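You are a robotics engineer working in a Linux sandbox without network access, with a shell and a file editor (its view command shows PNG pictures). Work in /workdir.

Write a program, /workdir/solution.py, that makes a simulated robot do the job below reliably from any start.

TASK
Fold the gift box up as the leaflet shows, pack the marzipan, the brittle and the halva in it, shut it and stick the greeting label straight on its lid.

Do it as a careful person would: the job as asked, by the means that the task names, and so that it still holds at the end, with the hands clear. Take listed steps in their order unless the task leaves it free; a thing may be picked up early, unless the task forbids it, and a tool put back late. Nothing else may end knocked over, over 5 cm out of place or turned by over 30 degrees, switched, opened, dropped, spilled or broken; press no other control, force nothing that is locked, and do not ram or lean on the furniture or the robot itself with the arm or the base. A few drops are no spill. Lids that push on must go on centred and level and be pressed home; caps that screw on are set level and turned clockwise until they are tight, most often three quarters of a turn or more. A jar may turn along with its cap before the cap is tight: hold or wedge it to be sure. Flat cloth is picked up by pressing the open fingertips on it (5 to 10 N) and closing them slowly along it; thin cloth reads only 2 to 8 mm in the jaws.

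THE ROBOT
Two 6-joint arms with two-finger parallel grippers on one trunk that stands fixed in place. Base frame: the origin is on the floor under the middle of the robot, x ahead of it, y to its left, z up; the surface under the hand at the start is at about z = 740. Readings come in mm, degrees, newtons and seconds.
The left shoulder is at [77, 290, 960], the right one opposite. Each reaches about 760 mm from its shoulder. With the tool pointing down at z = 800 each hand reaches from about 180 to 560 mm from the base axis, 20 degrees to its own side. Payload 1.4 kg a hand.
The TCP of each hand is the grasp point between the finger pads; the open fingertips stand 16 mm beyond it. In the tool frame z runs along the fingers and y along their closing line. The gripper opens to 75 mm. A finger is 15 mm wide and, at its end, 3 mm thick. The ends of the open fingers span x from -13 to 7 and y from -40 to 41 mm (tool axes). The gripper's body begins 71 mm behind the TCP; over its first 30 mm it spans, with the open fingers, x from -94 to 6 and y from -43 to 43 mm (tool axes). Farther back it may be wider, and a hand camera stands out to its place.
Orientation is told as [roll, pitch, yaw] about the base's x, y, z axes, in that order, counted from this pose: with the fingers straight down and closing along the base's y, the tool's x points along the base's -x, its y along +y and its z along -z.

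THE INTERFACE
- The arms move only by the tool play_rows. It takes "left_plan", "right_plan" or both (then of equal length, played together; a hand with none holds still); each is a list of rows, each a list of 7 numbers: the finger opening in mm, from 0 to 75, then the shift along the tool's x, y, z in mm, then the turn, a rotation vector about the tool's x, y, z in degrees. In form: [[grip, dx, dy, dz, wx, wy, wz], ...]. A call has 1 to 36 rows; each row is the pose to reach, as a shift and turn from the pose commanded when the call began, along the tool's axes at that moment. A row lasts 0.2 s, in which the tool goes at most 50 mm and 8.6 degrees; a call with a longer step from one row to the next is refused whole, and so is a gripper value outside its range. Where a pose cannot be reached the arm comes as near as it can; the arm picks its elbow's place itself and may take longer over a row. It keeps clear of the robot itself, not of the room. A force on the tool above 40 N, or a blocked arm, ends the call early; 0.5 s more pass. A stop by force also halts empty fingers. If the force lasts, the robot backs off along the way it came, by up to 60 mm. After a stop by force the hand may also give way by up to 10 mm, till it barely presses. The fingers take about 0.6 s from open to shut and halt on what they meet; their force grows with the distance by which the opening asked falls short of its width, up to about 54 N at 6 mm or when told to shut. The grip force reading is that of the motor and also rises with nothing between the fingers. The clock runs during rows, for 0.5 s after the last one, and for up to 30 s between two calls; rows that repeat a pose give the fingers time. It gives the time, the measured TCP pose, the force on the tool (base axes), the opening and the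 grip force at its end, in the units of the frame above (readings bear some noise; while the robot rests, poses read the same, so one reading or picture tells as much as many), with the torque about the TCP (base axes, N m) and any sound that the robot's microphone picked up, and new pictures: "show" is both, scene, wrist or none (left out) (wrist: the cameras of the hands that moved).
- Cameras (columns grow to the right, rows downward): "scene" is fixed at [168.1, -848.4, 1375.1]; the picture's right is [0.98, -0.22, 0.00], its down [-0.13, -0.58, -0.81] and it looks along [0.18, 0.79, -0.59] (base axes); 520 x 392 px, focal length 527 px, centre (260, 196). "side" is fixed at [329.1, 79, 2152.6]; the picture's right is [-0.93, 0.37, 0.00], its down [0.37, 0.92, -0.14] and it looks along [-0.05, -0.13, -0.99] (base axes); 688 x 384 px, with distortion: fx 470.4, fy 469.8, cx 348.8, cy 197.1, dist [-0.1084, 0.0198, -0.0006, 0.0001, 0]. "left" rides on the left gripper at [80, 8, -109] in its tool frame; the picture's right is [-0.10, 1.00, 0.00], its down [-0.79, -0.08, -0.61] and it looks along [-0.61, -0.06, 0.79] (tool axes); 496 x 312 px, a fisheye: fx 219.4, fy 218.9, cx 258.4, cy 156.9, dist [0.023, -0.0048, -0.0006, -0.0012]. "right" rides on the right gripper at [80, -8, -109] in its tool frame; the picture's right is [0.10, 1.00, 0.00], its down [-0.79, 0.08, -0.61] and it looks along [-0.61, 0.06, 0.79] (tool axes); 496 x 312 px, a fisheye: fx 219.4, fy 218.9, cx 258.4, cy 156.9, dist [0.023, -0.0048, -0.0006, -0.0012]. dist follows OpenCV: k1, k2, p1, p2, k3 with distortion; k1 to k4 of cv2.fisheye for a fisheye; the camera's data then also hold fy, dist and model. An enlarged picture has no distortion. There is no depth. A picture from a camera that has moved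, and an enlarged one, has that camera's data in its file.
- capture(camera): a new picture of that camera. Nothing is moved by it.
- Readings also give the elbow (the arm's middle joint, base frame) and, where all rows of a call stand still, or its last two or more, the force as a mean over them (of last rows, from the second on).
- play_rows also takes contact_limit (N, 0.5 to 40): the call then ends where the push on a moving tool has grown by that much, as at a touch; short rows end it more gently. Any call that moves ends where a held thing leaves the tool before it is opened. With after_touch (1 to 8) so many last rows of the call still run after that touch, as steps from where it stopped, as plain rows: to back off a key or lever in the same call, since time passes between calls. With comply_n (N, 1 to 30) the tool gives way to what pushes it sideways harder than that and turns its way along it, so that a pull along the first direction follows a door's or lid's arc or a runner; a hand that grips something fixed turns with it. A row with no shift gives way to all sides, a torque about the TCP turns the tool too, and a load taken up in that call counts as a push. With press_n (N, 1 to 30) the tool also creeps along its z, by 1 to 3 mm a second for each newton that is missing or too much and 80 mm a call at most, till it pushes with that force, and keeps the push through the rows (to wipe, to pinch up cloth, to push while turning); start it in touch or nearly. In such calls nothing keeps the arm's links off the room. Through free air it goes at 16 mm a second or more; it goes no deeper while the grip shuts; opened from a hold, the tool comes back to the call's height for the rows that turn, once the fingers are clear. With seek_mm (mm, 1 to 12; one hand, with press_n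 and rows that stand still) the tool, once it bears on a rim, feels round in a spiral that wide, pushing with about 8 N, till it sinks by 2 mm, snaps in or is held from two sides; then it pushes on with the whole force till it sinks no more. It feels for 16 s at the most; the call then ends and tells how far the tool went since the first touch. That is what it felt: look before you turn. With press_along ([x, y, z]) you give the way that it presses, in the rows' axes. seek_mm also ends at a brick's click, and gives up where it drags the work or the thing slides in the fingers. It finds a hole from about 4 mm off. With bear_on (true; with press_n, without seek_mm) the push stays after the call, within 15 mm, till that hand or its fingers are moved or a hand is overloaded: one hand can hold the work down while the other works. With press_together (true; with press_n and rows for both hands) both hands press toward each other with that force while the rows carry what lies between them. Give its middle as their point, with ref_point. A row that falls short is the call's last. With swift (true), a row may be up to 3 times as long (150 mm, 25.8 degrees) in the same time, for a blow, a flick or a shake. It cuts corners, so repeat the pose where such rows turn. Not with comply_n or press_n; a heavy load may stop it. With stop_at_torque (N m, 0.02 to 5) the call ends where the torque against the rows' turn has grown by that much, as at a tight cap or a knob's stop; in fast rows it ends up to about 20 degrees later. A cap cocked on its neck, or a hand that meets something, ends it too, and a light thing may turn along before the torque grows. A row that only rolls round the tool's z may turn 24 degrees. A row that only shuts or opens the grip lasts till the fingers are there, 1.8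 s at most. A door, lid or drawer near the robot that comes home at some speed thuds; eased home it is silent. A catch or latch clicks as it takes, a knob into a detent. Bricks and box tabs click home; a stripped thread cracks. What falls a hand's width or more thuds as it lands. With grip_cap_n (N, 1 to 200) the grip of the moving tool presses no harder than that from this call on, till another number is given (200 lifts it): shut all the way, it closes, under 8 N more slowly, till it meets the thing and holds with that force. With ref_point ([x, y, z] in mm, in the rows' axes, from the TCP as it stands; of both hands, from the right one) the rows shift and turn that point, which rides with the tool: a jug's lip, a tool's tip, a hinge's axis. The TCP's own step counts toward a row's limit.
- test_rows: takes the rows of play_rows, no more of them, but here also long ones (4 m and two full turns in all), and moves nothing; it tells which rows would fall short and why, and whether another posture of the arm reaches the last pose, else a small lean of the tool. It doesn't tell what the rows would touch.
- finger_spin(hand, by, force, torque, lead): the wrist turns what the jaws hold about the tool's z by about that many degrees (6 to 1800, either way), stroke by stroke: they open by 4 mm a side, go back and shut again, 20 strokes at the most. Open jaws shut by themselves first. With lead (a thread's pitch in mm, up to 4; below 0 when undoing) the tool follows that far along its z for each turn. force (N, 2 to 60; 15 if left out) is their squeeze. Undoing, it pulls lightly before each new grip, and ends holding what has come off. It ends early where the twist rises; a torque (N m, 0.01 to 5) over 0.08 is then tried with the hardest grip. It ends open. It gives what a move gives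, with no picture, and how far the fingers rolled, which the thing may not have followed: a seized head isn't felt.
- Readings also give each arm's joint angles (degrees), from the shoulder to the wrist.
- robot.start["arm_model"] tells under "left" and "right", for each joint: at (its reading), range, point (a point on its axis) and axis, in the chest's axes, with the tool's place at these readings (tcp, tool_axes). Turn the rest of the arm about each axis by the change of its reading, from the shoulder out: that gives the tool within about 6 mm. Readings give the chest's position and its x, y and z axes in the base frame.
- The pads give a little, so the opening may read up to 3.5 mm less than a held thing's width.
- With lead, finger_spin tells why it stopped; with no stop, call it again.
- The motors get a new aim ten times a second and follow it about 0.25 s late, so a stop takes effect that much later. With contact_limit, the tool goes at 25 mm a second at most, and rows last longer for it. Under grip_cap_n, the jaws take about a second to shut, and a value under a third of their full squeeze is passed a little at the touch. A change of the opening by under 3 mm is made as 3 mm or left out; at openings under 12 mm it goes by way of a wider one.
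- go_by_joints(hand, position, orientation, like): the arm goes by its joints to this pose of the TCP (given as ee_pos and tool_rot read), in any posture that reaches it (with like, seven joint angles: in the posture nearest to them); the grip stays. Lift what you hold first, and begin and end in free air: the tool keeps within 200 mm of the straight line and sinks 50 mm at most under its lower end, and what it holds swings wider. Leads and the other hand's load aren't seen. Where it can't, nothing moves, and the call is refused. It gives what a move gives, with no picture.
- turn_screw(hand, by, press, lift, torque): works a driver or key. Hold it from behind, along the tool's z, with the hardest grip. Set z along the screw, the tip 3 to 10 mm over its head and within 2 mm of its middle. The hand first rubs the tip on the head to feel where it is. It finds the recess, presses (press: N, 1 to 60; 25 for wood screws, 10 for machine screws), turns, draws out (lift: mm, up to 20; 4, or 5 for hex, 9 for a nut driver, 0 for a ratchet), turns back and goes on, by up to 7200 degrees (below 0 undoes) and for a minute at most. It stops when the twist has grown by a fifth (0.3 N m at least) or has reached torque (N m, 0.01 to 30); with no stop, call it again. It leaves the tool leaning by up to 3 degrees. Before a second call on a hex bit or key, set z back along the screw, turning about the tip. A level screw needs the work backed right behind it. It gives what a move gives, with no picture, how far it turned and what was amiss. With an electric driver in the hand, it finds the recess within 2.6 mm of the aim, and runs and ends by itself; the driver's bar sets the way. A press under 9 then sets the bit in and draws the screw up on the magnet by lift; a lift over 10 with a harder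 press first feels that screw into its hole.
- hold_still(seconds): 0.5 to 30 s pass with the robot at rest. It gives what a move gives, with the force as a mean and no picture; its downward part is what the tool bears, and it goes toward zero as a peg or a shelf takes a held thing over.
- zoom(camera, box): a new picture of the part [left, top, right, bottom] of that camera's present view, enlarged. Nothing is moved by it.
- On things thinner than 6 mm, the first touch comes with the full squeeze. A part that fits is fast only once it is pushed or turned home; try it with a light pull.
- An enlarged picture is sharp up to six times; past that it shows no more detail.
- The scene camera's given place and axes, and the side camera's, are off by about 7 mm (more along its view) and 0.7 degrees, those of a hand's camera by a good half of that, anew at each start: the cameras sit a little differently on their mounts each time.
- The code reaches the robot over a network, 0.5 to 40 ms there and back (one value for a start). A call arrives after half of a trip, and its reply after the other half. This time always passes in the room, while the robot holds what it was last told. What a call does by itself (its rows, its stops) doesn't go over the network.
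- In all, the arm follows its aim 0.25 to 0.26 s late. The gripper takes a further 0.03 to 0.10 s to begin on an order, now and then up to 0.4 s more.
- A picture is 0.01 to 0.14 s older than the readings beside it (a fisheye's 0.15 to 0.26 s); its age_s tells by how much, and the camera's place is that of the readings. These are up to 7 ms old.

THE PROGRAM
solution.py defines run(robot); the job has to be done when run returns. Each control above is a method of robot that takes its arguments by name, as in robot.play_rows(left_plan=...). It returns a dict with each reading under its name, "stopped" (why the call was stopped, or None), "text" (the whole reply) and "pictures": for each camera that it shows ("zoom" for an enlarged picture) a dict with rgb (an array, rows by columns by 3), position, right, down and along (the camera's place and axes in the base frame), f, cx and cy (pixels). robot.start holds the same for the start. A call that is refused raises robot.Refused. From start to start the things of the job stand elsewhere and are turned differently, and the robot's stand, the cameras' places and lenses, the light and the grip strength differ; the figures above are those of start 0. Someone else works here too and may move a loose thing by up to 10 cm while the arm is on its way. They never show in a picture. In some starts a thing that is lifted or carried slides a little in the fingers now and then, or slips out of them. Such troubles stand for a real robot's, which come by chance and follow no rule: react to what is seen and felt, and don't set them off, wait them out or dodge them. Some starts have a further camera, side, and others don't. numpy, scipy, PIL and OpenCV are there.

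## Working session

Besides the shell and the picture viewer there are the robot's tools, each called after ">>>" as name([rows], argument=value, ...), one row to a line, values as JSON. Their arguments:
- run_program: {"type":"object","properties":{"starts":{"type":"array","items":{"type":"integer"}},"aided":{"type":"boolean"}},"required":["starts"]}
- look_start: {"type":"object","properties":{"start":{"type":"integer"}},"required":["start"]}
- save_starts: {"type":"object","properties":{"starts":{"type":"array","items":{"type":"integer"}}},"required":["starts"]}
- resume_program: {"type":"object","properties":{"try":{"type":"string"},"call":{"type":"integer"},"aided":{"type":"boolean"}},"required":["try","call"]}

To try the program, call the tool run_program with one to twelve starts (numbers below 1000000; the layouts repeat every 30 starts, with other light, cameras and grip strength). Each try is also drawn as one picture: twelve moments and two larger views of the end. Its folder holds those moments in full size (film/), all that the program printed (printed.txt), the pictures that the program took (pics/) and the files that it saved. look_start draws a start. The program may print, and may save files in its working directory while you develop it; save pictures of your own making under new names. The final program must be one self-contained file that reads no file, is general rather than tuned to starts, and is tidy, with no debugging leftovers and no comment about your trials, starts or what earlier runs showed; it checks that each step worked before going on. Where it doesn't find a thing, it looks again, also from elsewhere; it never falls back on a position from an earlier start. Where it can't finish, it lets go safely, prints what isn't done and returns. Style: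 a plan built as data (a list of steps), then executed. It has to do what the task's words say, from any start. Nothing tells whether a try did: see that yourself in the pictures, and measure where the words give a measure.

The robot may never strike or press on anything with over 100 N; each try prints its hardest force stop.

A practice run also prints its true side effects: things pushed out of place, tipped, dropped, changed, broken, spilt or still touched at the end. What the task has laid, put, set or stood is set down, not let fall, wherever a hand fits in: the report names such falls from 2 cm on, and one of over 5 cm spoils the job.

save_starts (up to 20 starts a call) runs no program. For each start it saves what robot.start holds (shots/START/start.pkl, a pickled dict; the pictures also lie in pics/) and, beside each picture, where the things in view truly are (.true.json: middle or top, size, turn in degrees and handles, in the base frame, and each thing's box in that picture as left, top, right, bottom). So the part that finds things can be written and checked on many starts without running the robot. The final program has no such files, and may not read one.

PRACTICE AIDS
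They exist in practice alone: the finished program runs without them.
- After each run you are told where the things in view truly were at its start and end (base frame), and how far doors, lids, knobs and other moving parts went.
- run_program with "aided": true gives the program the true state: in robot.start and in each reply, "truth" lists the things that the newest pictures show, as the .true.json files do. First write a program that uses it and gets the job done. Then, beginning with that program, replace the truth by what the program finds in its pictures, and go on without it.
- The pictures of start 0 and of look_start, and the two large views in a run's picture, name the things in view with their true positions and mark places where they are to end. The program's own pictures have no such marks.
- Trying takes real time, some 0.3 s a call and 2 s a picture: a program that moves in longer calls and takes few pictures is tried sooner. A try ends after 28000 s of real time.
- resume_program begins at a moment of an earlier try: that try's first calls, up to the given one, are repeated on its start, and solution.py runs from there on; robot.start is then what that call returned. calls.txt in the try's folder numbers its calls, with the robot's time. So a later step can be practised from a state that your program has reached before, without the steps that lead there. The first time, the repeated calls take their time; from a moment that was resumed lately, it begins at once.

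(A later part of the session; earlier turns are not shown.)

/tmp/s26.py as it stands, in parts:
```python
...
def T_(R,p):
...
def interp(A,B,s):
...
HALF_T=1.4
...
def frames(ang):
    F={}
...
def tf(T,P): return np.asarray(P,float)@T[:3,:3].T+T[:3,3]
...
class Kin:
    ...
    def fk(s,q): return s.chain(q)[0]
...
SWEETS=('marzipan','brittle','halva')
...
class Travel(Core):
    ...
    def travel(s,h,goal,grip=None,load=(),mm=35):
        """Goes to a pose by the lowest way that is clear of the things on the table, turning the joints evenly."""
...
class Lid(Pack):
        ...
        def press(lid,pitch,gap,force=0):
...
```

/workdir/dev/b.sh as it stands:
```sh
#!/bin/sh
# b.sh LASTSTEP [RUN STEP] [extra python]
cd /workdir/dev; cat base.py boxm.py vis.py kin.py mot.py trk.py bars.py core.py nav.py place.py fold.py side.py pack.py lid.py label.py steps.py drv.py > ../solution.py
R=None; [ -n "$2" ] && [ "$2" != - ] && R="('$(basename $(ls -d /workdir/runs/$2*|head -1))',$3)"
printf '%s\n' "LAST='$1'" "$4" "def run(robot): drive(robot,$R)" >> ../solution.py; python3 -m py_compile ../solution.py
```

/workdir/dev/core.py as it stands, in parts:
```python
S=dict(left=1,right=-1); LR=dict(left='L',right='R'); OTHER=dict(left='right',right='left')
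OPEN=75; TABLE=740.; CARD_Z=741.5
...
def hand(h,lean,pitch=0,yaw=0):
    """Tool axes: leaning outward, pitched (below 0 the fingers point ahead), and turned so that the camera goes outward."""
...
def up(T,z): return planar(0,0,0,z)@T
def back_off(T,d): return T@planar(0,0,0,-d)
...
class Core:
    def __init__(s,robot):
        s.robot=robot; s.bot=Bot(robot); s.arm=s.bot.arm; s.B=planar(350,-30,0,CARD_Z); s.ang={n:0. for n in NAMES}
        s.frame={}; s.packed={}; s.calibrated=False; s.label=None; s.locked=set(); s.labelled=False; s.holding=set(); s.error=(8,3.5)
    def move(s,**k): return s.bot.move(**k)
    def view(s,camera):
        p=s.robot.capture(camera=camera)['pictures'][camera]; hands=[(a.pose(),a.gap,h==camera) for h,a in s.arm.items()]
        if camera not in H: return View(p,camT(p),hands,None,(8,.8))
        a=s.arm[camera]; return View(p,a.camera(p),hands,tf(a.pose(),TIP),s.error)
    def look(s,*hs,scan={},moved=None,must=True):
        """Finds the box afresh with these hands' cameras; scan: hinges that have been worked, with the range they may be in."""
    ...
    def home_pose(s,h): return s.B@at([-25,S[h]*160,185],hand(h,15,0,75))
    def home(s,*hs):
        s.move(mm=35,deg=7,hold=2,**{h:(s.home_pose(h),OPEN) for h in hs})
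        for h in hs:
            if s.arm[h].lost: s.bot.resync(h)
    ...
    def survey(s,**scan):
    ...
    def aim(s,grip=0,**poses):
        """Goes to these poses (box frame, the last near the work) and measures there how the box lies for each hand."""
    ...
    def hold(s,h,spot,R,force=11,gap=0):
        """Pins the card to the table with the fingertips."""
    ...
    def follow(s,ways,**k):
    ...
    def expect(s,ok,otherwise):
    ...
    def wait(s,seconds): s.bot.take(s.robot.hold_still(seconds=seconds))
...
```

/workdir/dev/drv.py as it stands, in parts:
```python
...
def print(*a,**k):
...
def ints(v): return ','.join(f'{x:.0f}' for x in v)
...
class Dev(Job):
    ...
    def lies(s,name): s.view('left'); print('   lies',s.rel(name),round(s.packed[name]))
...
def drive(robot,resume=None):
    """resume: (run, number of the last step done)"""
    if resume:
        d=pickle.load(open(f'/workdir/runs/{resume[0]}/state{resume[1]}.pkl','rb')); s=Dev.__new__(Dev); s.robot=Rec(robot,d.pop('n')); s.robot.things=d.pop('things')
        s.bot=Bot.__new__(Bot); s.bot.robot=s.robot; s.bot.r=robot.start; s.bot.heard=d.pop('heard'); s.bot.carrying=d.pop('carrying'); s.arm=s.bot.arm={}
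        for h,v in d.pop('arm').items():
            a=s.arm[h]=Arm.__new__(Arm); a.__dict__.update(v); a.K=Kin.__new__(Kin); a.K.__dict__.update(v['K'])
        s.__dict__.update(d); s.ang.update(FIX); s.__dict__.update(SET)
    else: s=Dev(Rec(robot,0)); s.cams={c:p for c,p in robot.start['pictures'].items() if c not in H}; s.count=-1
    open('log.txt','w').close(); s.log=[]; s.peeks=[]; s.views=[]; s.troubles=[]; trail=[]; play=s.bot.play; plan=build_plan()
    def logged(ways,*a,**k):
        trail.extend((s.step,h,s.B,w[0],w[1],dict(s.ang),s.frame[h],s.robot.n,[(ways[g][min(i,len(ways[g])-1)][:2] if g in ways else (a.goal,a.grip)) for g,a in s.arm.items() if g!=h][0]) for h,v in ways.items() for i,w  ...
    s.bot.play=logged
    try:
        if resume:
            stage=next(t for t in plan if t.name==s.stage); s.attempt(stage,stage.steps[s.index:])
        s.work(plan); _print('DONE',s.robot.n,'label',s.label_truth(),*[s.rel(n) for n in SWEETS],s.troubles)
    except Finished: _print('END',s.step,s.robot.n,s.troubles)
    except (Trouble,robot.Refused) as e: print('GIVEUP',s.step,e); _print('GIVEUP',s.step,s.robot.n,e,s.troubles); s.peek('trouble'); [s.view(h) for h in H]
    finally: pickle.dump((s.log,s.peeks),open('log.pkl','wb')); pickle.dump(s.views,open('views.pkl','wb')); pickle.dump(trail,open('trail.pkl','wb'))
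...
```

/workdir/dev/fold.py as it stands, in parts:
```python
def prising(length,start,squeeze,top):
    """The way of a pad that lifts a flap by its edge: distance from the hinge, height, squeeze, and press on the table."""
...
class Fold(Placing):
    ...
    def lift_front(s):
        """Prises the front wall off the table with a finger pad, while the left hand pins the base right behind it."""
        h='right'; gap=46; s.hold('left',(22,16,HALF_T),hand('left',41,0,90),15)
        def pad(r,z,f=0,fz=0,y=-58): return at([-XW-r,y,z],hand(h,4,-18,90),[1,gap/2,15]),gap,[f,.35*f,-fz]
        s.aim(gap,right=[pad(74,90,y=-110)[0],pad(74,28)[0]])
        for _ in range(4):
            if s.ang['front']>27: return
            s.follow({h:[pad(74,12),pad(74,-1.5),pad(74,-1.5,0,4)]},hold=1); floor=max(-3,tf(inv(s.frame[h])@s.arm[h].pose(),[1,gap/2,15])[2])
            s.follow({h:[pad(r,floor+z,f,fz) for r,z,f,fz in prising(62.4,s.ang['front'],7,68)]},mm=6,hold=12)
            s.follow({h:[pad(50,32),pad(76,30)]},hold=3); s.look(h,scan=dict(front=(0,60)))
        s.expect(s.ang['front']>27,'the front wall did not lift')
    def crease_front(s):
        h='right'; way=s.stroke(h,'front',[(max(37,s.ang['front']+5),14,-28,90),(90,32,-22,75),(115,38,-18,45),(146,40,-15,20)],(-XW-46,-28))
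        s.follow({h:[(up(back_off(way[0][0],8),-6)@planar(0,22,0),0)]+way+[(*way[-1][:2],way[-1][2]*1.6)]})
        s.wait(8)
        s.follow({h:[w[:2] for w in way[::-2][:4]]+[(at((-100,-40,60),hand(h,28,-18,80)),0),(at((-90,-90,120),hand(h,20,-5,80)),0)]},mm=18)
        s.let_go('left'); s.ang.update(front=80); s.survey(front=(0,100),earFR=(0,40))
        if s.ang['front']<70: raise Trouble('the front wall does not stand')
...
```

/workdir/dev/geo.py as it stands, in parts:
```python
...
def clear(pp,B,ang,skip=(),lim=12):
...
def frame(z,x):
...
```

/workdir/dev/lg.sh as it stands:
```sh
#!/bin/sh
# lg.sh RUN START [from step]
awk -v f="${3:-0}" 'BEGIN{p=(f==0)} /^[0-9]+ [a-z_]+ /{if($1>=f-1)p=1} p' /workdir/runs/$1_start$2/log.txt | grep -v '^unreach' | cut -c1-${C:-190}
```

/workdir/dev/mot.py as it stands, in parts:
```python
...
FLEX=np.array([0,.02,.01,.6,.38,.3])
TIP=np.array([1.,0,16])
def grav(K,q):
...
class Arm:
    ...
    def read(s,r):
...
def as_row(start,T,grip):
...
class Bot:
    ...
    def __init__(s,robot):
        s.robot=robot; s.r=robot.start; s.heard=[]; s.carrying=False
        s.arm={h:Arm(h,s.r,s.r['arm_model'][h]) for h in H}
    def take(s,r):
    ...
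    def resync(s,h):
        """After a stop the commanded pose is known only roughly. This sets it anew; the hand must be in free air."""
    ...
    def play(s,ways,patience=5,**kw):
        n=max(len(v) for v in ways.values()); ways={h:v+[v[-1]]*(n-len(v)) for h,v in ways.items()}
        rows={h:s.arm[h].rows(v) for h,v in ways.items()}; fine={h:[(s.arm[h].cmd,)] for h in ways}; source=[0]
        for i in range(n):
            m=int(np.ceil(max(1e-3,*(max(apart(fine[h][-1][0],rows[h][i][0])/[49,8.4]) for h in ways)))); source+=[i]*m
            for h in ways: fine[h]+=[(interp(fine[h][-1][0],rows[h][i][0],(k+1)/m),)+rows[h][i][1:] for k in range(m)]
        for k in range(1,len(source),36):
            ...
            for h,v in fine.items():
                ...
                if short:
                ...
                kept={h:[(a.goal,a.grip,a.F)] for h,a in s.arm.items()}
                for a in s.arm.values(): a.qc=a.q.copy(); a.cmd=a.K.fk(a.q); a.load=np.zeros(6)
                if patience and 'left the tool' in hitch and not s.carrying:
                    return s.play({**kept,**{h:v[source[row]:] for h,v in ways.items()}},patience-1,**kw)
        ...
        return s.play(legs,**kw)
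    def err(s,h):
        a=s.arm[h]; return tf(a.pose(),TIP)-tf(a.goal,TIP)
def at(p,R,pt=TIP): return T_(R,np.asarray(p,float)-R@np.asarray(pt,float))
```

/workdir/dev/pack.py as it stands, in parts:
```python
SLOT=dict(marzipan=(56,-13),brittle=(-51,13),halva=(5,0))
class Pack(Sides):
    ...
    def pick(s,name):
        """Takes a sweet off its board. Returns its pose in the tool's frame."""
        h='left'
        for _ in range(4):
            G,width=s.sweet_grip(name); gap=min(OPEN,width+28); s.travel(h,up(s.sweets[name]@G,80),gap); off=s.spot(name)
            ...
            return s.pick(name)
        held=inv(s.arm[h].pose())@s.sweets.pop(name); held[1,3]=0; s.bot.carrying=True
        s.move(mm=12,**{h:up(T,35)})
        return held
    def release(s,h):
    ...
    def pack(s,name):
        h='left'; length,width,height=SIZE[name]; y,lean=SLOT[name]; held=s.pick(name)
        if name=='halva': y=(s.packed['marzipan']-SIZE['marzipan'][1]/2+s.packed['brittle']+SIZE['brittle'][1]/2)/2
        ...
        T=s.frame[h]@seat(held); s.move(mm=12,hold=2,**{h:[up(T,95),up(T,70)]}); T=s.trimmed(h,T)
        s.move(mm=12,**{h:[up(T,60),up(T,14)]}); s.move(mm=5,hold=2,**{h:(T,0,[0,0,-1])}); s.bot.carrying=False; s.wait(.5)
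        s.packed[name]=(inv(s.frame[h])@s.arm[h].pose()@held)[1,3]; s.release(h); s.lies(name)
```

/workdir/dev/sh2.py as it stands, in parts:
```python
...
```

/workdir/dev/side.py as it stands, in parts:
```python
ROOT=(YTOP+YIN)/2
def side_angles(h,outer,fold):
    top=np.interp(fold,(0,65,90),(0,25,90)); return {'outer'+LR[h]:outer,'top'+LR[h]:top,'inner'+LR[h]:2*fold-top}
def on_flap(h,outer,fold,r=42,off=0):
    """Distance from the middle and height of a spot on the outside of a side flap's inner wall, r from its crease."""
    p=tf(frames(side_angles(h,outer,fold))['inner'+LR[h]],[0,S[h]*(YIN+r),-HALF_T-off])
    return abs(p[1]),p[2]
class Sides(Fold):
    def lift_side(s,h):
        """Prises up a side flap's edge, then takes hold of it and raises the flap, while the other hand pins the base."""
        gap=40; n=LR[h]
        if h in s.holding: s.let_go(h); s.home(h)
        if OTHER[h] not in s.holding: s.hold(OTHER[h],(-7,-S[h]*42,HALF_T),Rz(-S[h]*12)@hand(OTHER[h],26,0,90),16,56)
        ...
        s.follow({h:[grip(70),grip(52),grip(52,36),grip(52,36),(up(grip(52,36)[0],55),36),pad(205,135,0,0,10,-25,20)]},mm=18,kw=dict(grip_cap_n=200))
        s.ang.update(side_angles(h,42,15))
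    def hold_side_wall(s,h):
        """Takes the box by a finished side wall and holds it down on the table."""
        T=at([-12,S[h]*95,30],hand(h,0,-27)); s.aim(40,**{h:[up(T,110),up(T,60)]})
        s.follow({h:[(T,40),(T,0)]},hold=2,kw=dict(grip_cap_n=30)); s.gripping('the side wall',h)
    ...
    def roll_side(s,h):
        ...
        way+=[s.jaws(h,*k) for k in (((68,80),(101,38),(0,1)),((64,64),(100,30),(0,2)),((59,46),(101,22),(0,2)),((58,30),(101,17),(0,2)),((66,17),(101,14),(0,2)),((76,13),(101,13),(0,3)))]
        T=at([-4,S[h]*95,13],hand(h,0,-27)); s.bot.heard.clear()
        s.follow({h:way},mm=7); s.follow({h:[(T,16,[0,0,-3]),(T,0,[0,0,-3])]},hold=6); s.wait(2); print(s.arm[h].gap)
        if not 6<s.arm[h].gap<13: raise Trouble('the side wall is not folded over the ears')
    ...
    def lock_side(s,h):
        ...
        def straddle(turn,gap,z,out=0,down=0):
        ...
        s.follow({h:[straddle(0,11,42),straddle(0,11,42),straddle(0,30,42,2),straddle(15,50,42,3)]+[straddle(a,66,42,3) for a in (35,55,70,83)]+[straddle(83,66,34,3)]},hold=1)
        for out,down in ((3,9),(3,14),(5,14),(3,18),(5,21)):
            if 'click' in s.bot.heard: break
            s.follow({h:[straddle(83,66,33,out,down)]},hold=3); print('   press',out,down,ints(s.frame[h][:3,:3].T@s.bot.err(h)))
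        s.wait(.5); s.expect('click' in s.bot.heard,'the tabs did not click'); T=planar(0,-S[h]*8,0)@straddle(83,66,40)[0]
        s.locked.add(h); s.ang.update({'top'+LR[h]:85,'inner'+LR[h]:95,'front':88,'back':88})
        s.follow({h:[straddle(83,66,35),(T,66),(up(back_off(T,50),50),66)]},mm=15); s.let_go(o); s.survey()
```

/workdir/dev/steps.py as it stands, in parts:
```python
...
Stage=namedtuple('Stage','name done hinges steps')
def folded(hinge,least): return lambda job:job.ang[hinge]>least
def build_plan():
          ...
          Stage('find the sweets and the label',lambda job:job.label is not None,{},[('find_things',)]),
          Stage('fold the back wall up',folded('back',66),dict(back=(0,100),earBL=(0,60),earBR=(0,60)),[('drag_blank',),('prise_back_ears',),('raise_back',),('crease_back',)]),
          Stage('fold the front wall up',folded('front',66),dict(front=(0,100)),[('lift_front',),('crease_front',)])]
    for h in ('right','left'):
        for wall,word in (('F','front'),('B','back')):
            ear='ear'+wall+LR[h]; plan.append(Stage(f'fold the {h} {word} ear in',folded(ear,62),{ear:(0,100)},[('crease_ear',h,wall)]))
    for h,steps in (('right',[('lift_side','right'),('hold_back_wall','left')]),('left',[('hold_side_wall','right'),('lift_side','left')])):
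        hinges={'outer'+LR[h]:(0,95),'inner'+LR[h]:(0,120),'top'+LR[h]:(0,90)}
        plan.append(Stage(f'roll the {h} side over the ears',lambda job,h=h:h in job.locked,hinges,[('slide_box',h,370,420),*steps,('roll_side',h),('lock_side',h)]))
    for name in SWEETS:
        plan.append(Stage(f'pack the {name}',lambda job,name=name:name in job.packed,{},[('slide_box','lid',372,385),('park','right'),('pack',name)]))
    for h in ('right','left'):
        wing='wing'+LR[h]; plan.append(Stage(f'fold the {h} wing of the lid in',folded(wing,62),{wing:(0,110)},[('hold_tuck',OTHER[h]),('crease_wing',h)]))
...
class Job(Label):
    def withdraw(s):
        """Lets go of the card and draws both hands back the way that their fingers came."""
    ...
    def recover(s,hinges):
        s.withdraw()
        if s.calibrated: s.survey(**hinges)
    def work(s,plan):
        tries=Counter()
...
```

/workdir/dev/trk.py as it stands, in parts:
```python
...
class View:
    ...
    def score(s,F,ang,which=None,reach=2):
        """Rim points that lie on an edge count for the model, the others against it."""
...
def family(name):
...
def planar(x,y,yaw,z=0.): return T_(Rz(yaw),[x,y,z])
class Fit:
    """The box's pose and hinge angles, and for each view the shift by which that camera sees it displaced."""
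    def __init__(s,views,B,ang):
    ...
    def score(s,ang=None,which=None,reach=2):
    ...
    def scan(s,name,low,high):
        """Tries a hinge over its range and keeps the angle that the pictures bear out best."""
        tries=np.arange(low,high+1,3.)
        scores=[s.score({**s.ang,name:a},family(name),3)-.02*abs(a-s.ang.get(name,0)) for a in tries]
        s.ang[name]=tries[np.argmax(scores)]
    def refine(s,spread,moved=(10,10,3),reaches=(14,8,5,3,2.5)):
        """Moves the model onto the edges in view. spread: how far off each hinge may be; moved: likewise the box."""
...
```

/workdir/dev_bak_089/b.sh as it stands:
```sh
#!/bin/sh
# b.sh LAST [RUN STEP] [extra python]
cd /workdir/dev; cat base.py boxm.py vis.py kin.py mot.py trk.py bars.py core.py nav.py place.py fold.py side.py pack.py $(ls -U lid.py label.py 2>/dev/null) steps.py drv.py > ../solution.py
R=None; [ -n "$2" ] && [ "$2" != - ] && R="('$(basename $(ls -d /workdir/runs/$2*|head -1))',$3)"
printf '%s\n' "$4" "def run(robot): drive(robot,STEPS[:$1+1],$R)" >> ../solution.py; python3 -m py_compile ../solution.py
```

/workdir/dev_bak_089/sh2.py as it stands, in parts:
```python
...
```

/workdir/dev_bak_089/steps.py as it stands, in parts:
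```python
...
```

```bash
cd /workdir && cp -r dev dev_bak_096 && python3 - <<'E'
import re
def sub(fn,a,b):
    t=open('dev/'+fn).read(); assert t.count(a)==1,(fn,a,t.count(a)); open('dev/'+fn,'w').write(t.replace(a,b))
sub('mot.py',"    def err(s,h):",'''    def press(s,h,force):
        """Lets a hand that bears on something creep down till it presses with this force."""
        a=s.arm[h]; before=s.r[h+'_wrist_force'][2]; a.lost=True
        r=s.take(s.robot.play_rows(**{h+'_plan':[as_row(a.cmd,a.cmd,a.grip)]*12},press_n=force,press_along=(-a.cmd[2,:3]).tolist()))
        a.cmd=T_(np.eye(3),[0,0,(before-r[h+'_wrist_force'][2])/GIVE])@a.cmd
        if r['stopped']: s.halted()
    def halted(s):
        for a in s.arm.values(): a.qc=a.q.copy(); a.cmd=a.K.fk(a.q); a.load=np.zeros(6)
    def err(s,h):''')
sub('mot.py',"                for a in s.arm.values(): a.qc=a.q.copy(); a.cmd=a.K.fk(a.q); a.load=np.zeros(6)\n                if patience","                s.halted()\n                if patience")
sub('mot.py',"TIP=np.array([1.,0,16])","GIVE=.45\nTIP=np.array([1.,0,16])")
sub('mot.py',"s.carrying=False","s.carrying={}")
sub('side.py','''        for out,down in ((3,9),(3,14),(5,14),(3,18),(5,21)):
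            if 'click' in s.bot.heard: break
            s.follow({h:[straddle(83,66,33,out,down)]},hold=3); print('   press',out,down,ints(s.frame[h][:3,:3].T@s.bot.err(h)))
        s.wait(.5); s.expect('click' in s.bot.heard,'the tabs did not click'); T=planar(0,-S[h]*8,0)@straddle(83,66,40)[0]
''','''        s.follow({h:[straddle(83,66,33,3,9)]},hold=3)
        for force in (15,19,23,27,30):
            if s.bot.heard.count('click')<2: s.bot.press(h,force); print('   press',force,ints(s.bot.r[h+'_wrist_force']),ints(s.frame[h][:3,:3].T@s.bot.err(h)))
        s.wait(.5); s.expect('click' in s.bot.heard,'the tabs did not click'); T=planar(0,-S[h]*8,0)@straddle(83,66,40)[0]
''')
sub('side.py',"T=at([-4,S[h]*95,13],hand(h,0,-27)); s.bot.heard.clear()","T=at([-4,S[h]*95,13],hand(h,0,-27))")
sub('side.py',"        s.ang.update(side_angles(h,42,15))\n","        s.ang.update(side_angles(h,42,15)); s.bot.heard.clear()\n")
sub('side.py',"        T=at([-12,S[h]*95,30],hand(h,0,-27)); s.aim(","        if h in s.holding: return\n        T=at([-12,S[h]*95,30],hand(h,0,-27)); s.aim(")
sub('side.py',"        gap=40; n=LR[h]\n","        gap=40\n")
sub('side.py',"s.wait(2); print(s.arm[h].gap)","s.wait(2); print('   gap',s.arm[h].gap)")
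t=open('dev/side.py').read()
a=t.index('def side_angles'); b=t.index('def on_flap')
fn=t[a:b]; open('dev/side.py','w').write(t[:a]+t[b:])
sub('trk.py',"class Fit:\n",'''def side_angles(outer,angle,fold):
    """The three hinges of a side flap, with its outer wall at an angle and the rest folded over by 0 to 90."""
    top=np.interp(fold,(0,65,90),(0,25,90))
    return {outer:angle,'top'+outer[-1]:top,'inner'+outer[-1]:2*fold-top}
class Fit:
''')
sub('side.py',"frames(side_angles(h,outer,fold))","frames(side_angles('outer'+LR[h],outer,fold))")
sub('side.py',"side_angles(h,42,15)","side_angles('outer'+LR[h],42,15)")
sub('trk.py','''        tries=np.arange(low,high+1,3.)
        scores=[s.score({**s.ang,name:a},family(name),3)-.02*abs(a-s.ang.get(name,0)) for a in tries]
        s.ang[name]=tries[np.argmax(scores)]
''','''        tries=[{name:a} for a in np.arange(low,high+1,3.)]
        if name.startswith('outer'): tries=[side_angles(name,a,fold) for a in np.arange(low,high+1,6.) for fold in (0,9,18,30,42,54,66,78,90)]
        s.ang.update(max(tries,key=lambda t:s.score(s.ang|t,family(name),3)-.02*abs(t[name]-s.ang[name])))
''')
sub('fold.py',"s.hold('left',(22,16,HALF_T),hand('left',41,0,90),15)","s.hold('left',(20,16,HALF_T),hand('left',41,-5,90),16)")
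sub('fold.py',"if s.ang['front']>27: return","if s.ang['front']>19: return")
sub('fold.py',"s.expect(s.ang['front']>27,","s.expect(s.ang['front']>19,")
sub('fold.py',"prising(62.4,s.ang['front'],7,68)]","prising(62.4,s.ang['front'],6,78)]")
sub('fold.py',"s.survey(front=(0,100),earFR=(0,40))","s.survey(front=(0,100))")
# carrying
sub('pack.py',"held[1,3]=0; s.bot.carrying=True\n        s.move(mm=12,**{h:up(T,35)})\n        return held","held[1,3]=0; s.bot.carrying[h]=name,held\n        s.move(mm=12,**{h:up(T,35)})")
sub('pack.py','''        """Takes a sweet off its board. Returns its pose in the tool's frame."""
        h='left'
''','''        """Takes a sweet off its board."""
        h='left'
        if h in s.bot.carrying: return
''')
sub('pack.py',"y,lean=SLOT[name]; held=s.pick(name)","y,lean=SLOT[name]; held=s.bot.carrying[h][1]")
sub('pack.py',"s.bot.carrying=False; s.wait(.5)","s.bot.carrying.clear(); s.wait(.5)")
sub('core.py',"**{h:(s.home_pose(h),OPEN) for h in hs})","**{h:(s.home_pose(h),None if h in s.bot.carrying else OPEN) for h in hs})")
sub('steps.py','''    for h,steps in (('right',[('lift_side','right'),('hold_back_wall','left')]),('left',[('hold_side_wall','right'),('lift_side','left')])):
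        hinges={'outer'+LR[h]:(0,95),'inner'+LR[h]:(0,120),'top'+LR[h]:(0,90)}
        plan.append(Stage(f'roll the {h} side over the ears',lambda job,h=h:h in job.locked,hinges,[('slide_box',h,370,420),*steps,('roll_side',h),('lock_side',h)]))
    for name in SWEETS:
        plan.append(Stage(f'pack the {name}',lambda job,name=name:name in job.packed,{},[('slide_box','lid',372,385),('park','right'),('pack',name)]))
''','''    for h,before,steady in (('right',[],('hold_back_wall','left')),('left',[('hold_side_wall','right')],('hold_side_wall','right'))):
        outer='outer'+LR[h]
        plan.append(Stage(f'lift the {h} side flap',folded(outer,20),{outer:(0,90)},[('slide_box',h,372,420),*before,('lift_side',h)]))
        plan.append(Stage(f'roll the {h} side over the ears',lambda job,h=h:h in job.locked,{outer:(18,90)},[steady,('roll_side',h),('lock_side',h)]))
    for name in SWEETS:
        first=[('slide_box','lid',372,385)]*(name==SWEETS[0])
        plan.append(Stage(f'pack the {name}',lambda job,name=name:name in job.packed,{},[*first,('park','right'),('pick',name),('pack',name)]))
''')
sub('steps.py','''        s.holding=set()
        for h,a in s.arm.items():
            if tf(a.goal,TIP)[2]<900:
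                gap=max(a.grip,30*(a.gap>1)); s.move(mm=20,kw=dict(grip_cap_n=200),**{h:[(a.goal,gap)]*3+[back_off(a.goal,15),up(back_off(a.goal,60),50)]})
''','''        s.holding=set(); queue=sorted(H,key=lambda h:-s.arm[h].goal[2,3])
        for h in queue:
            a=s.arm[h]; away=planar(0,S[h]*25,0,60)@back_off(a.goal,45)
            try:
                if h in s.bot.carrying: s.move(**{h:up(a.goal,max(0,850-tf(a.goal,TIP)[2]))})
                elif tf(a.goal,TIP)[2]<900:
                    gap=max(a.grip,min(OPEN,a.gap+20)*(a.gap>1)); s.move(kw=dict(grip_cap_n=200),**{h:[(a.goal,gap)]*3+[back_off(a.goal,15),away]})
            except Trouble:
                if len(queue)<5: queue.append(h)
''')
sub('steps.py','''        s.withdraw()
        if s.calibrated: s.survey(**hinges)
''','''        """Clears the hands and finds out afresh, from one viewpoint after another, how the box lies."""
        for rise in (0,60,-30):
            try:
                s.withdraw()
                for h in H if s.calibrated else ():
                    s.travel(h,up(s.home_pose(h),rise),None if h in s.bot.carrying else OPEN)
                    if s.arm[h].lost: s.bot.resync(h)
                if s.calibrated: s.look(*H,scan=hinges)
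                break
            except (Trouble,s.robot.Refused) as trouble: print(f'looking again: {trouble}')
        s.locked|={h for h in H if s.ang['outer'+LR[h]]>82 and s.ang['top'+LR[h]]+s.ang['inner'+LR[h]]>165}
''')
sub('drv.py',"s.bot.carrying=d.pop('carrying');","s.bot.carrying=d.pop('carrying') or {};")
E
cat dev/dry.py | cut -c1-200; dev/b.sh 'lock_side left' - - 'MAXT=2'
```

```text
"""dry run of solution.py (a resumed build) on an ideal robot; leaves a trail in runs/dry"""
import os,sys,collections
os.makedirs('/workdir/runs/dry',exist_ok=True); os.chdir('/workdir/runs/dry'); exec(open('/workdir/solution.py').read())
class Mock:
    class Refused(Exception): pass
    start={}
    def __getattr__(s,n): return lambda **k: collections.defaultdict(float,stopped=None)
def take(s,r):
    s.r=r; return r
_play=Bot.play
def play(s,ways,**k):
    r=_play(s,ways,**k)
    for h in ways: a=s.arm[h]; a.q=a.qc-a.load-a.dead*a.lag()*.7; a.gap=max(a.grip,3)
    return r
Bot.take=take; Bot.play=play
Dev.spot=lambda *a:0; fit_block=lambda v,n,T,*a:(T,1,1); Dev.look=Dev.view=Dev.peek=Dev.expect=Dev.wait=lambda *a,**k:None
Dev.in_reach=lambda *a:True; Dev.spot_label=lambda *a:0; LOUD=1; TRACE=None; exec(os.environ.get('X','')); run(Mock())
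```

```bash
cd /workdir && python3 - <<'E'
def sub(fn,a,b):
    t=open('dev/'+fn).read(); assert t.count(a)==1,(fn,a,t.count(a)); open('dev/'+fn,'w').write(t.replace(a,b))
sub('steps.py',"{outer:(18,90)}","{outer:(0,90)}")
sub('steps.py',"def folded(hinge,least): return lambda job:job.ang[hinge]>least","def folded(hinge,least,*sides):\n    \"\"\"A test that a hinge is bent far enough, or is kept so by one of these locked sides.\"\"\"\n    return lambda job:job.ang[hinge]>least or not job.locked.isdisjoint(sides)")
sub('steps.py',"folded('back',66)","folded('back',60,*H)")
sub('steps.py',"folded('front',66)","folded('front',60,*H)")
sub('steps.py',"folded(ear,62)","folded(ear,62,h)")
sub('steps.py',"folded(outer,20)","folded(outer,20,h)")
E
dev/b.sh 'end' 091_start0 16 'MAXT=1; SET=dict(index=2)'
```

```text
(no output)
```

>>> resume_program(try="091_start0", call=202, aided=true)

```text
start 0: the program ran to its end; ended at 602 s after 88 calls; force stops 0; side effects: eid box right side is still touched; eid box right inner is still touched; eid box left inner is still touched; picture: runs/097_start0/film.png
truly, at the start (base frame, mm): gift box middle [288.0, -128.0, 741.0], turned -97.0 degrees; marzipan middle [240.0, 225.0, 757.0], turned -91.0 degrees; gift box inside top [292.0, -128.0, 743.0], turned -97.0 degrees; brittle middle [322.0, 230.0, 756.0], turned -87.0 degrees; halva middle [404.0, 234.0, 757.0], turned -83.0 degrees; greeting label middle [409.0, -408.0, 815.0], turned -119.0 degrees; gift box left inner wall middle [312.0, 70.0, 741.0], turned to 0.0 degrees (shut 90.0, open 0.0); gift box back wall middle [381.0, -139.0, 741.0], turned to -0.0 degrees (shut 90.0, open 0.0); sweets board middle [322.0, 230.0, 744.0],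 turned -87.0 degrees; gift box left wall top middle [308.0, 36.0, 741.0], turned to 0.0 degrees (shut 90.0, open 0.0); gift box front wall middle [196.0, -117.0, 741.0], turned to 0.0 degrees (shut 90.0, open 0.0); gift box left outer wall middle [304.0, 1.0, 741.0], turned to 0.0 degrees (shut 90.0, open 0.0); gift box left back ear middle [394.0, -17.0, 741.0], turned to 0.0 degrees (shut 90.0, open 0.0); gift box right outer wall middle [273.0, -257.0, 741.0], turned to 0.0 degrees (shut 90.0, open 0.0); gift box right back ear middle [365.0, -260.0, 741.0], turned to 0.0 degrees (shut 90.0, open 0.0); gift box left front ear middle [212.0, 5.0, 741.0], turned to -0.0 degrees (shut 90.0, open 0.0)
truly, at the end (base frame, mm): gift box middle [378.0, -116.0, 741.0], turned -89.0 degrees; marzipan middle [240.0, 225.0, 757.0], turned -91.0 degrees; brittle middle [322.0, 230.0, 756.0], turned -87.0 degrees; halva middle [404.0, 234.0, 757.0], turned -83.0 degrees; greeting label middle [409.0, -408.0, 815.0], turned -119.0 degrees; gift box right inner wall middle [380.0, -208.0, 775.0], turned to 100.4 degrees (shut 90.0, open 0.0); gift box right front ear middle [345.0, -211.0, 772.0], turned to 89.6 degrees (shut 90.0, open 0.0); gift box right outer wall middle [380.0, -214.0, 773.0], turned to 89.7 degrees (shut 90.0, open 0.0); gift box left inner wall middle [374.0, 39.0, 793.0], turned to 34.6 degrees (shut 90.0, open 0.0); gift box right wall top middle [380.0, -211.0, 805.0], turned to 80.0 degrees (shut 90.0, open 0.0); gift box left wall top middle [374.0, 45.0, 760.0], turned to 55.1 degrees (shut 90.0, open 0.0); gift box right back ear middle [415.0, -210.0, 773.0], turned to 89.6 degrees (shut 90.0, open 0.0); gift box left outer wall middle [375.0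, 13.0, 749.0], turned to 13.8 degrees (shut 90.0, open 0.0); gift box left front ear middle [341.0, -18.0, 772.0], turned to 82.8 degrees (shut 90.0, open 0.0); gift box left back ear middle [411.0, -19.0, 773.0], turned to 88.9 degrees (shut 90.0, open 0.0); gift box front wall middle [315.0, -117.0, 773.0], turned to 88.4 degrees (shut 90.0, open 0.0)
truly, parts that move: gift box left inner wall turns from 90 (shut) to 0 (open) degrees: 0 at the start, 0 to 48.6 on the way, 34.6 at the end; gift box back wall turns from 90 (shut) to 0 (open) degrees: -0 at the start, -0 to 91.3 on the way, 88.1 at the end; gift box left wall top turns from 90 (shut) to 0 (open) degrees: 0 at the start, 0 to 81.5 on the way, 55.1 at the end; gift box front wall turns from 90 (shut) to 0 (open) degrees: 0 at the start, 0 to 88.4 on the way, 88.4 at the end; gift box left outer wall turns from 90 (shut) to 0 (open) degrees: 0 at the start, -0.1 to 35.1 on the way, 13.8 at the end; gift box left back ear turns from 90 (shut) to 0 (open) degrees: 0 at the start, 0 to 91 on the way, 88.9 at the end; gift box right outer wall turns from 90 (shut) to 0 (open) degrees: 0 at the start, 0 to 90.4 on the way, 89.7 at the end; gift box right back ear turns from 90 (shut) to 0 (open) degrees: 0 at the start, 0 to 90 on the way, 89.6 at the end
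END 27recover 290 ['22roll_side@252', '26lift_side@287']
```

```bash
cd /workdir && C=200 dev/lg.sh 097 0; W=400 N=4 python3 dev/sh2.py 097 p
```

```text
  look#0 l 316 0.71 d-7,-4,1 innerR=92(112) topR=86(68)
   press 15 -10,-1,17 -8,-3,-3
   HEARD 213 'click, click'
   press 19 -13,-1,20 0,-4,-6
17 lock_side right @ 220 437,-103,22,0 FRONT=89 BACK=86 EARBR=90 earBL=89 earFL=81 earFR=90 innerR=98 outerR=90 topR=82
   to 372,-120,0
18 slide_box left @ 232 378,-117,1,0 FRONT=90 BACK=87 EARBR=90 earBL=89 earFL=81 earFR=90 innerR=98 outerR=90 topR=82
19 hold_side_wall right @ 236 377,-114,1,0 EARBL=88 EARBR=90 back=88 earFL=81 earFR=90 front=88 innerR=99 outerR=90 topR=82
   held 376,-121,1 FRONT=89 BACK=87 EARBL=89 earBR=90 earFL=83 earFR=90 innerL=49 innerR=99 outerL=35 outerR=90 topL=21 topR=82 e-4,30,-3 e-7,-7,-5
20 lift_side left @ 248 376,-121,1,0 OUTERL=42 EARFL=81 EARBL=89 back=88 earBR=90 earFR=90 front=88 innerL=25 innerR=99 outerR=90 topR=82
21 hold_side_wall right @ 248 376,-121,1,0 OUTERL=42 EARFL=81 EARBL=89 back=88 earBR=90 earFR=90 front=88 innerL=25 innerR=99 outerR=90 topR=82
   gap 2.8
roll the left side over the ears: the side wall is not folded over the ears
  look#7 lr 778 0.60 d-6,-0,-1 innerL=48(29) innerR=94(100) topL=11(46)
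looking again: the box is not to be made out
  look#8 lr 1216 0.77 d-3,-3,-1 innerL=64(29) innerR=93(100) topL=13(46)
23 recover @ 265 384,-174,3,0 BACK=87 OUTERL=13 EARFL=80 EARBL=87 EARFR=90 EARBR=90 front=88 innerL=29 innerR=100 outerR=90 topL=46 topR=80
   to 372,-120,0
  look#9 lr 992 0.81 d-5,-5,-1 innerL=61(29) innerR=93(100) topL=11(46)
  look#10 r 423 0.74 d-6,-5,-1 innerR=93(100) innerL=61(29)
  look#11 lr 1011 0.85 d-5,-6,-1 innerL=60(29) topR=74(80) innerR=93(100) topL=10(46)
24 slide_box left @ 277 378,-114,1,0 FRONT=89 BACK=87 OUTERL=13 EARBR=90 earBL=89 earFL=83 earFR=90 innerL=29 innerR=100 outerR=90 topL=46 topR=80
  look#12 r 580 0.84 d-4,-6,-1 innerR=93(100) innerL=61(29)
25 hold_side_wall right @ 281 378,-115,1,0 OUTERL=10 TOPL=11 EARFL=82 EARBL=87 EARBR=90 back=88 earFR=90 front=88 innerL=29 innerR=100 outerR=90 topR=80
  look#13 l 337 0.90 d-5,-6,-1 innerR=93(100) innerL=60(29) topL=10(46)
lift the left side flap: the side flap is not in the jaws
```

View /workdir/v/a.png

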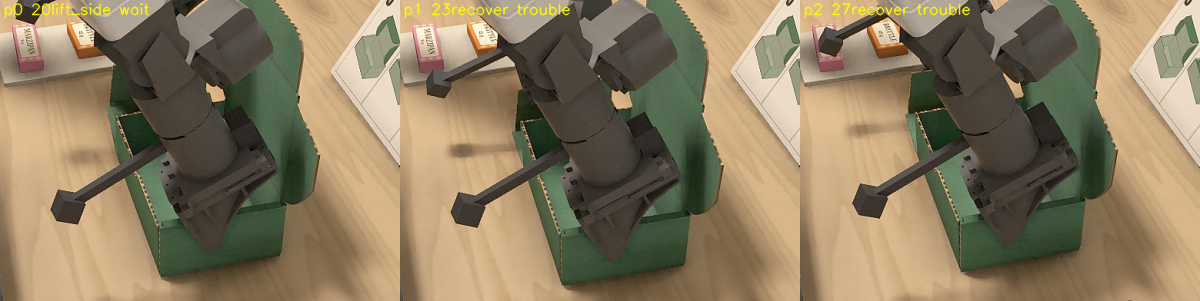

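```bash
cd /workdir && grep -n unreach runs/097_start0/log.txt | cut -c1-200; C=150 dev/lg.sh 091 0 | head -32; grep -n "24[0-9] " runs/097_start0/calls.txt | cut -c1-200; python3 - <<'E'
import pickle,numpy as np
d=pickle.load(open('/workdir/runs/097_start0/state20.pkl','rb'))
print(d['arm']['left']['K']['rng'])
E
```

```text
0 find_blank @ 4 288,-128,-7,0  
1 calibrate @ 23 288,-128,-7,0  
   found marzipan=0.92 brittle=0.80 halva=0.75 label=0.96
    marz 3,-3,-1    brit 2,-6,-1    halv 1,-8,-1    gree -8,-6,-0
2 find_things @ 26 288,-128,-7,0  
   drag to 282,-103,3
3 drag_blank @ 38 293,-97,4,0  
4 prise_back_ears @ 47 292,-98,5,0  earBL=16 earBR=16
   to 390,-90,0
5 raise_back @ 53 399,-81,-1,0 BACK=86 earBL=61 earBR=56
   held 394,-81,0 BACK=83 earBR=8 e-3,2,-2 e-1,0,-1
   held 378,-85,-3 EARBR=31 back=138 e-5,-3,4 e-2,-1,-0
6 crease_back @ 75 403,-81,-4,0 BACK=78 earBL=14 earBR=5
7 lift_front @ 96 415,-84,0,0 EARBR=9 back=75 earBL=14 front=25
   held 416,-84,0  back=75 earBL=14 earBR=5 earFL=-8 earFR=-8 front=139 e6,3,-4 e-4,3,1
  look#13 lr 939 0.82 d-5,-5,-0 earFR=37(-1)
8 crease_front @ 106 415,-84,0,0 FRONT=81 BACK=75 earBL=14 earBR=5
  look#15 r 350 0.86 d-8,-9,-0 earFR=37(-1)
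   held 415,-84,0  back=75 earBL=14 earBR=5 earFR=147 front=80 e-4,5,-2 e-3,1,-2
9 crease_ear right F @ 120 415,-84,0,0  back=75 earBL=14 earFR=86 front=79
   held 415,-85,0  back=71 earBL=14 earBR=150 earFR=92 front=79 e-2,3,-2 e-1,-1,-1
10 crease_ear right B @ 134 415,-85,0,0 EARFR=85 back=71 earBL=14 earBR=88 front=79
   held 416,-85,0  back=71 earBL=14 earBR=88 earFL=148 earFR=86 front=79 e-6,0,-2 e-5,-2,-1
11 crease_ear left F @ 150 416,-85,0,0 EARBL=14 back=71 earBR=88 earFL=87 earFR=86 front=79
   held 417,-84,1  back=68 earBL=152 earBR=88 earFL=87 earFR=86 front=79 e2,-0,1 e-4,-2,-1
12 crease_ear left B @ 164 417,-84,1,0 EARFL=81 back=68 earBL=89 earBR=88 earFR=86 front=79
   to 420,-100,20
13 slide_box right @ 177 431,-98,20,0 FRONT=83 BACK=68 earBL=89 earBR=88 earFL=81 earFR=86
   held 431,-99,20  back=69 earBL=89 earBR=88 earFL=81 earFR=87 front=82 outerR=79 topR=16 e-5,4,-4 e1,-6,-8
14 lift_side right @ 193 430,-100,20,0 EARBR=88 back=69 earBL=89 earFL=81 earFR=86 front=82 outerR=42 topR=35
  look#31 l 504 0.89 d-8,-5,-1 innerR=26(3) topR=7(35)
15 hold_back_wall left @ 198 431,-98,20,0 FRONT=83 OUTERR=45 EARFR=88 EARBR=88 back=91 earBL=90 earFL=81 topR=35
240:240 503.2 s play_rows
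241:241 505.8 s hold_still
242:242 507.6 s play_rows
243:243 510.5 s play_rows
244:244 514.1 s hold_still
245:245 514.1 s zoom
246:246 514.1 s capture
247:247 514.1 s capture
248:248 517.5 s play_rows
249:249 525.8 s play_rows
[[-148.  173.]
 [ -88.  118.]
 [   2.  175.]
 [ -88.   88.]
 [   2.  178.]
 [-118.  118.]]
```

```bash
cd /workdir && dev/b.sh 'lift_side' 097_start0 19 "MAXT=0; TSTEP='20'; TRACE=(1,'outerL','topL','innerL','earFL','earBL'); TPEEK=None
_f=Dev.follow
def follow(s,ways,**k):
    global TRACE
    n=len(ways['left']); TRACE=(4 if n>8 else 1,)+TRACE[1:]; r=_f(s,ways,**k); print('gap',s.arm['left'].gap,r['left_grip_force'],r['left_wrist_force'],r['left_joint angles']); s.peek(str(n),cam='scene',size=120,at=(0,100,50)); s.view('left'); return r
Dev.follow=follow"
```

```text
(no output)
```

>>> resume_program(try="097_start0", call=236, aided=true)

```text
start 0: the program ran to its end; ended at 530 s after 101 calls; force stops 0; side effects: eid box right side is still touched; eid box right inner is still touched; picture: runs/098_start0/film.png
truly, at the start (base frame, mm): gift box middle [288.0, -128.0, 741.0], turned -97.0 degrees; marzipan middle [240.0, 225.0, 757.0], turned -91.0 degrees; gift box inside top [292.0, -128.0, 743.0], turned -97.0 degrees; brittle middle [322.0, 230.0, 756.0], turned -87.0 degrees; halva middle [404.0, 234.0, 757.0], turned -83.0 degrees; greeting label middle [409.0, -408.0, 815.0], turned -119.0 degrees; gift box left inner wall middle [312.0, 70.0, 741.0], turned to 0.0 degrees (shut 90.0, open 0.0); gift box back wall middle [381.0, -139.0, 741.0], turned to -0.0 degrees (shut 90.0, open 0.0); sweets board middle [322.0, 230.0, 744.0], turned -87.0 degrees; gift box left wall top middle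 [308.0, 36.0, 741.0], turned to 0.0 degrees (shut 90.0, open 0.0); gift box front wall middle [196.0, -117.0, 741.0], turned to 0.0 degrees (shut 90.0, open 0.0); gift box left outer wall middle [304.0, 1.0, 741.0], turned to 0.0 degrees (shut 90.0, open 0.0); gift box left back ear middle [394.0, -17.0, 741.0], turned to 0.0 degrees (shut 90.0, open 0.0); gift box right outer wall middle [273.0, -257.0, 741.0], turned to 0.0 degrees (shut 90.0, open 0.0); gift box right back ear middle [365.0, -260.0, 741.0], turned to 0.0 degrees (shut 90.0, open 0.0); gift box left front ear middle [212.0, 5.0, 741.0], turned to -0.0 degrees (shut 90.0, open 0.0)
truly, at the end (base frame, mm): gift box middle [376.0, -121.0, 741.0], turned -89.0 degrees; marzipan middle [240.0, 225.0, 757.0], turned -91.0 degrees; gift box inside top [380.0, -121.0, 743.0], turned -89.0 degrees; brittle middle [322.0, 230.0, 756.0], turned -87.0 degrees; halva middle [404.0, 234.0, 757.0], turned -83.0 degrees; greeting label middle [409.0, -408.0, 815.0], turned -119.0 degrees; gift box right inner wall middle [377.0, -213.0, 774.0], turned to 98.6 degrees (shut 90.0, open 0.0); gift box right outer wall middle [377.0, -219.0, 773.0], turned to 90.4 degrees (shut 90.0, open 0.0); gift box right front ear middle [342.0, -217.0, 773.0], turned to 89.9 degrees (shut 90.0, open 0.0); gift box right wall top middle [377.0, -216.0, 805.0], turned to 81.8 degrees (shut 90.0, open 0.0); gift box right back ear middle [412.0, -216.0, 773.0], turned to 89.9 degrees (shut 90.0, open 0.0); gift box front wall middle [313.0, -122.0, 773.0], turned to 88.2 degrees (shut 90.0, open 0.0); gift box left inner wall middle [372.0, 63.0, 784.0], turned to 31.2 degrees (shut 90.0, open 0.0); gift box right lid wing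 middle [445.0, -230.0, 865.0], turned to -1.2 degrees (shut 90.0, open 0.0); gift box back wall middle [438.0, -120.0, 773.0], turned to 87.9 degrees (shut 90.0, open 0.0); gift box left lid wing middle [440.0, -10.0, 865.0], turned to 0.2 degrees (shut 90.0, open 0.0)
truly, parts that move: gift box left inner wall turns from 90 (shut) to 0 (open) degrees: 0 at the start, 0 to 64.8 on the way, 31.2 at the end; gift box back wall turns from 90 (shut) to 0 (open) degrees: -0 at the start, -0 to 91.3 on the way, 87.9 at the end; gift box left wall top turns from 90 (shut) to 0 (open) degrees: 0 at the start, 0 to 21.2 on the way, 14 at the end; gift box front wall turns from 90 (shut) to 0 (open) degrees: 0 at the start, 0 to 88.4 on the way, 88.2 at the end; gift box left outer wall turns from 90 (shut) to 0 (open) degrees: 0 at the start, -0.1 to 35.9 on the way, 24.8 at the end; gift box left back ear turns from 90 (shut) to 0 (open) degrees: 0 at the start, 0 to 91 on the way, 89.1 at the end; gift box right outer wall turns from 90 (shut) to 0 (open) degrees: 0 at the start, 0 to 90.4 on the way, 90.4 at the end; gift box right back ear turns from 90 (shut) to 0 (open) degrees: 0 at the start, 0 to 90 on the way, 89.9 at the end
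END 20lift_side 337 []
```

```bash
cd /workdir && C=200 dev/lg.sh 098 0; cat dev/vv.py
```

```text
    0 377,-114,1,0  innerL=0 outerL=0 topL=1 -9,222,15 e-1,2,-1
    1 377,-114,1,0  innerL=0 outerL=0 topL=1 -9,222,2 e-1,2,-0
    2 377,-114,1,0  innerL=0 outerL=0 topL=1 -9,222,1 e-1,2,-1
gap 39.8 0.1 [2.8, 1.1, 7.5] [23.2, 38.7, 0.0, 107.5, 27.9, 77.0, 23.6]
    0 378,-118,0,0  earFL=81 innerL=0 outerL=0 topL=1 -7,202,3 e1,-5,1
    4 378,-118,0,0  earFL=81 innerL=9 outerL=4 topL=10 -6,197,31 e2,1,-1
    8 377,-118,1,0  earFL=81 innerL=13 outerL=6 topL=14 -7,192,42 e1,25,-4
    12 375,-121,2,0  earFL=81 innerL=26 outerL=-0 topL=20 -14,185,38 e-6,43,-2
gap 30.8 4.0 [-4.3, 13.1, 4.9] [44.1, 30.8, 0.0, 109.5, 27.6, 112.1, 40.0]
    0 375,-122,2,0  earFL=81 innerL=23 outerL=-0 topL=14 -13,199,31 e-6,34,-2
    1 375,-122,1,0  earFL=81 innerL=25 outerL=-0 topL=15 -13,198,34 e-6,30,1
gap 13.2 15.7 [2.9, 0.9, 4.6] [41.8, 28.1, 0.0, 114.9, 22.4, 110.2, 38.3]
    0 375,-122,1,0  earFL=81 innerL=44 outerL=-0 topL=20 -13,188,48 e-6,22,-3
    1 375,-122,1,0  earBL=89 earFL=81 innerL=65 outerL=5 topL=19 -11,160,65 e-3,0,-2
    2 376,-121,1,0  earFL=81 innerL=58 outerL=16 topL=18 -11,156,77 e-3,7,-4
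    3 376,-121,1,0  earFL=81 innerL=53 outerL=24 topL=16 -10,149,87 e-3,15,-5
    4 376,-121,1,0  earFL=81 innerL=52 outerL=30 topL=16 -11,141,93 e-3,23,-6
    5 376,-121,1,0  earFL=83 innerL=52 outerL=36 topL=16 -11,131,98 e-3,30,-4
gap 2.4 21.5 [-4.2, 11.7, 0.4] [48.6, 31.2, 0.0, 93.2, 43.3, 111.5, 44.3]
   held 376,-121,1 FRONT=89 BACK=87 EARBL=89 earBR=90 earFL=83 earFR=90 innerL=52 innerR=99 outerL=36 outerR=90 topL=16 topR=82 e-3,30,-3 e-7,-8,-5
    0 376,-121,1,0  earFL=83 innerL=51 outerL=31 topL=15 -12,141,94 e-4,17,-3
    1 376,-121,1,0  earFL=83 innerL=56 outerL=22 topL=15 -11,150,85 e-4,8,-2
    2 376,-121,1,0  earFL=83 innerL=51 outerL=25 topL=14 -9,137,85 e-1,3,-2
    3 376,-121,1,0  earFL=83 innerL=51 outerL=25 topL=14 -9,137,85 e-1,3,-2
    4 376,-121,1,0  innerL=31 -6,133,140 e2,-1,-1
    5 376,-121,1,0  innerL=31 -10,200,135 e-3,5,-1
gap 19.8 0.0 [4.6, -3.8, 0.5] [35.1, 8.9, 0.0, 116.4, 29.3, 97.6, 35.5]
20 lift_side left @ 337 376,-121,1,0 OUTERL=42 EARFL=81 EARBL=89 back=88 earBR=90 earFR=90 front=88 innerL=31 innerR=99 outerR=90 topR=82
exec(open('/workdir/dev/sh2.py').read().split("if __name__")[0])
V=pickle.load(open(getrun(sys.argv[1])+'/views.pkl','rb')); W=int(os.environ.get('W',400))
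ims=[cv2.putText(cv2.resize(V[i][2]['rgb'],(W,W*V[i][2]['rgb'].shape[0]//V[i][2]['rgb'].shape[1]),interpolation=cv2.INTER_AREA),f'{i} {V[i][0]}',(3,14),0,.5,(255,255,0),1,cv2.LINE_AA) for i in (eval(f'[{sys.argv[2]}]') if len(sys.argv)>2 else range(len(V)))]
save('a.png',tile(ims,min(len(ims),int(os.environ.get('N',4)))))
```

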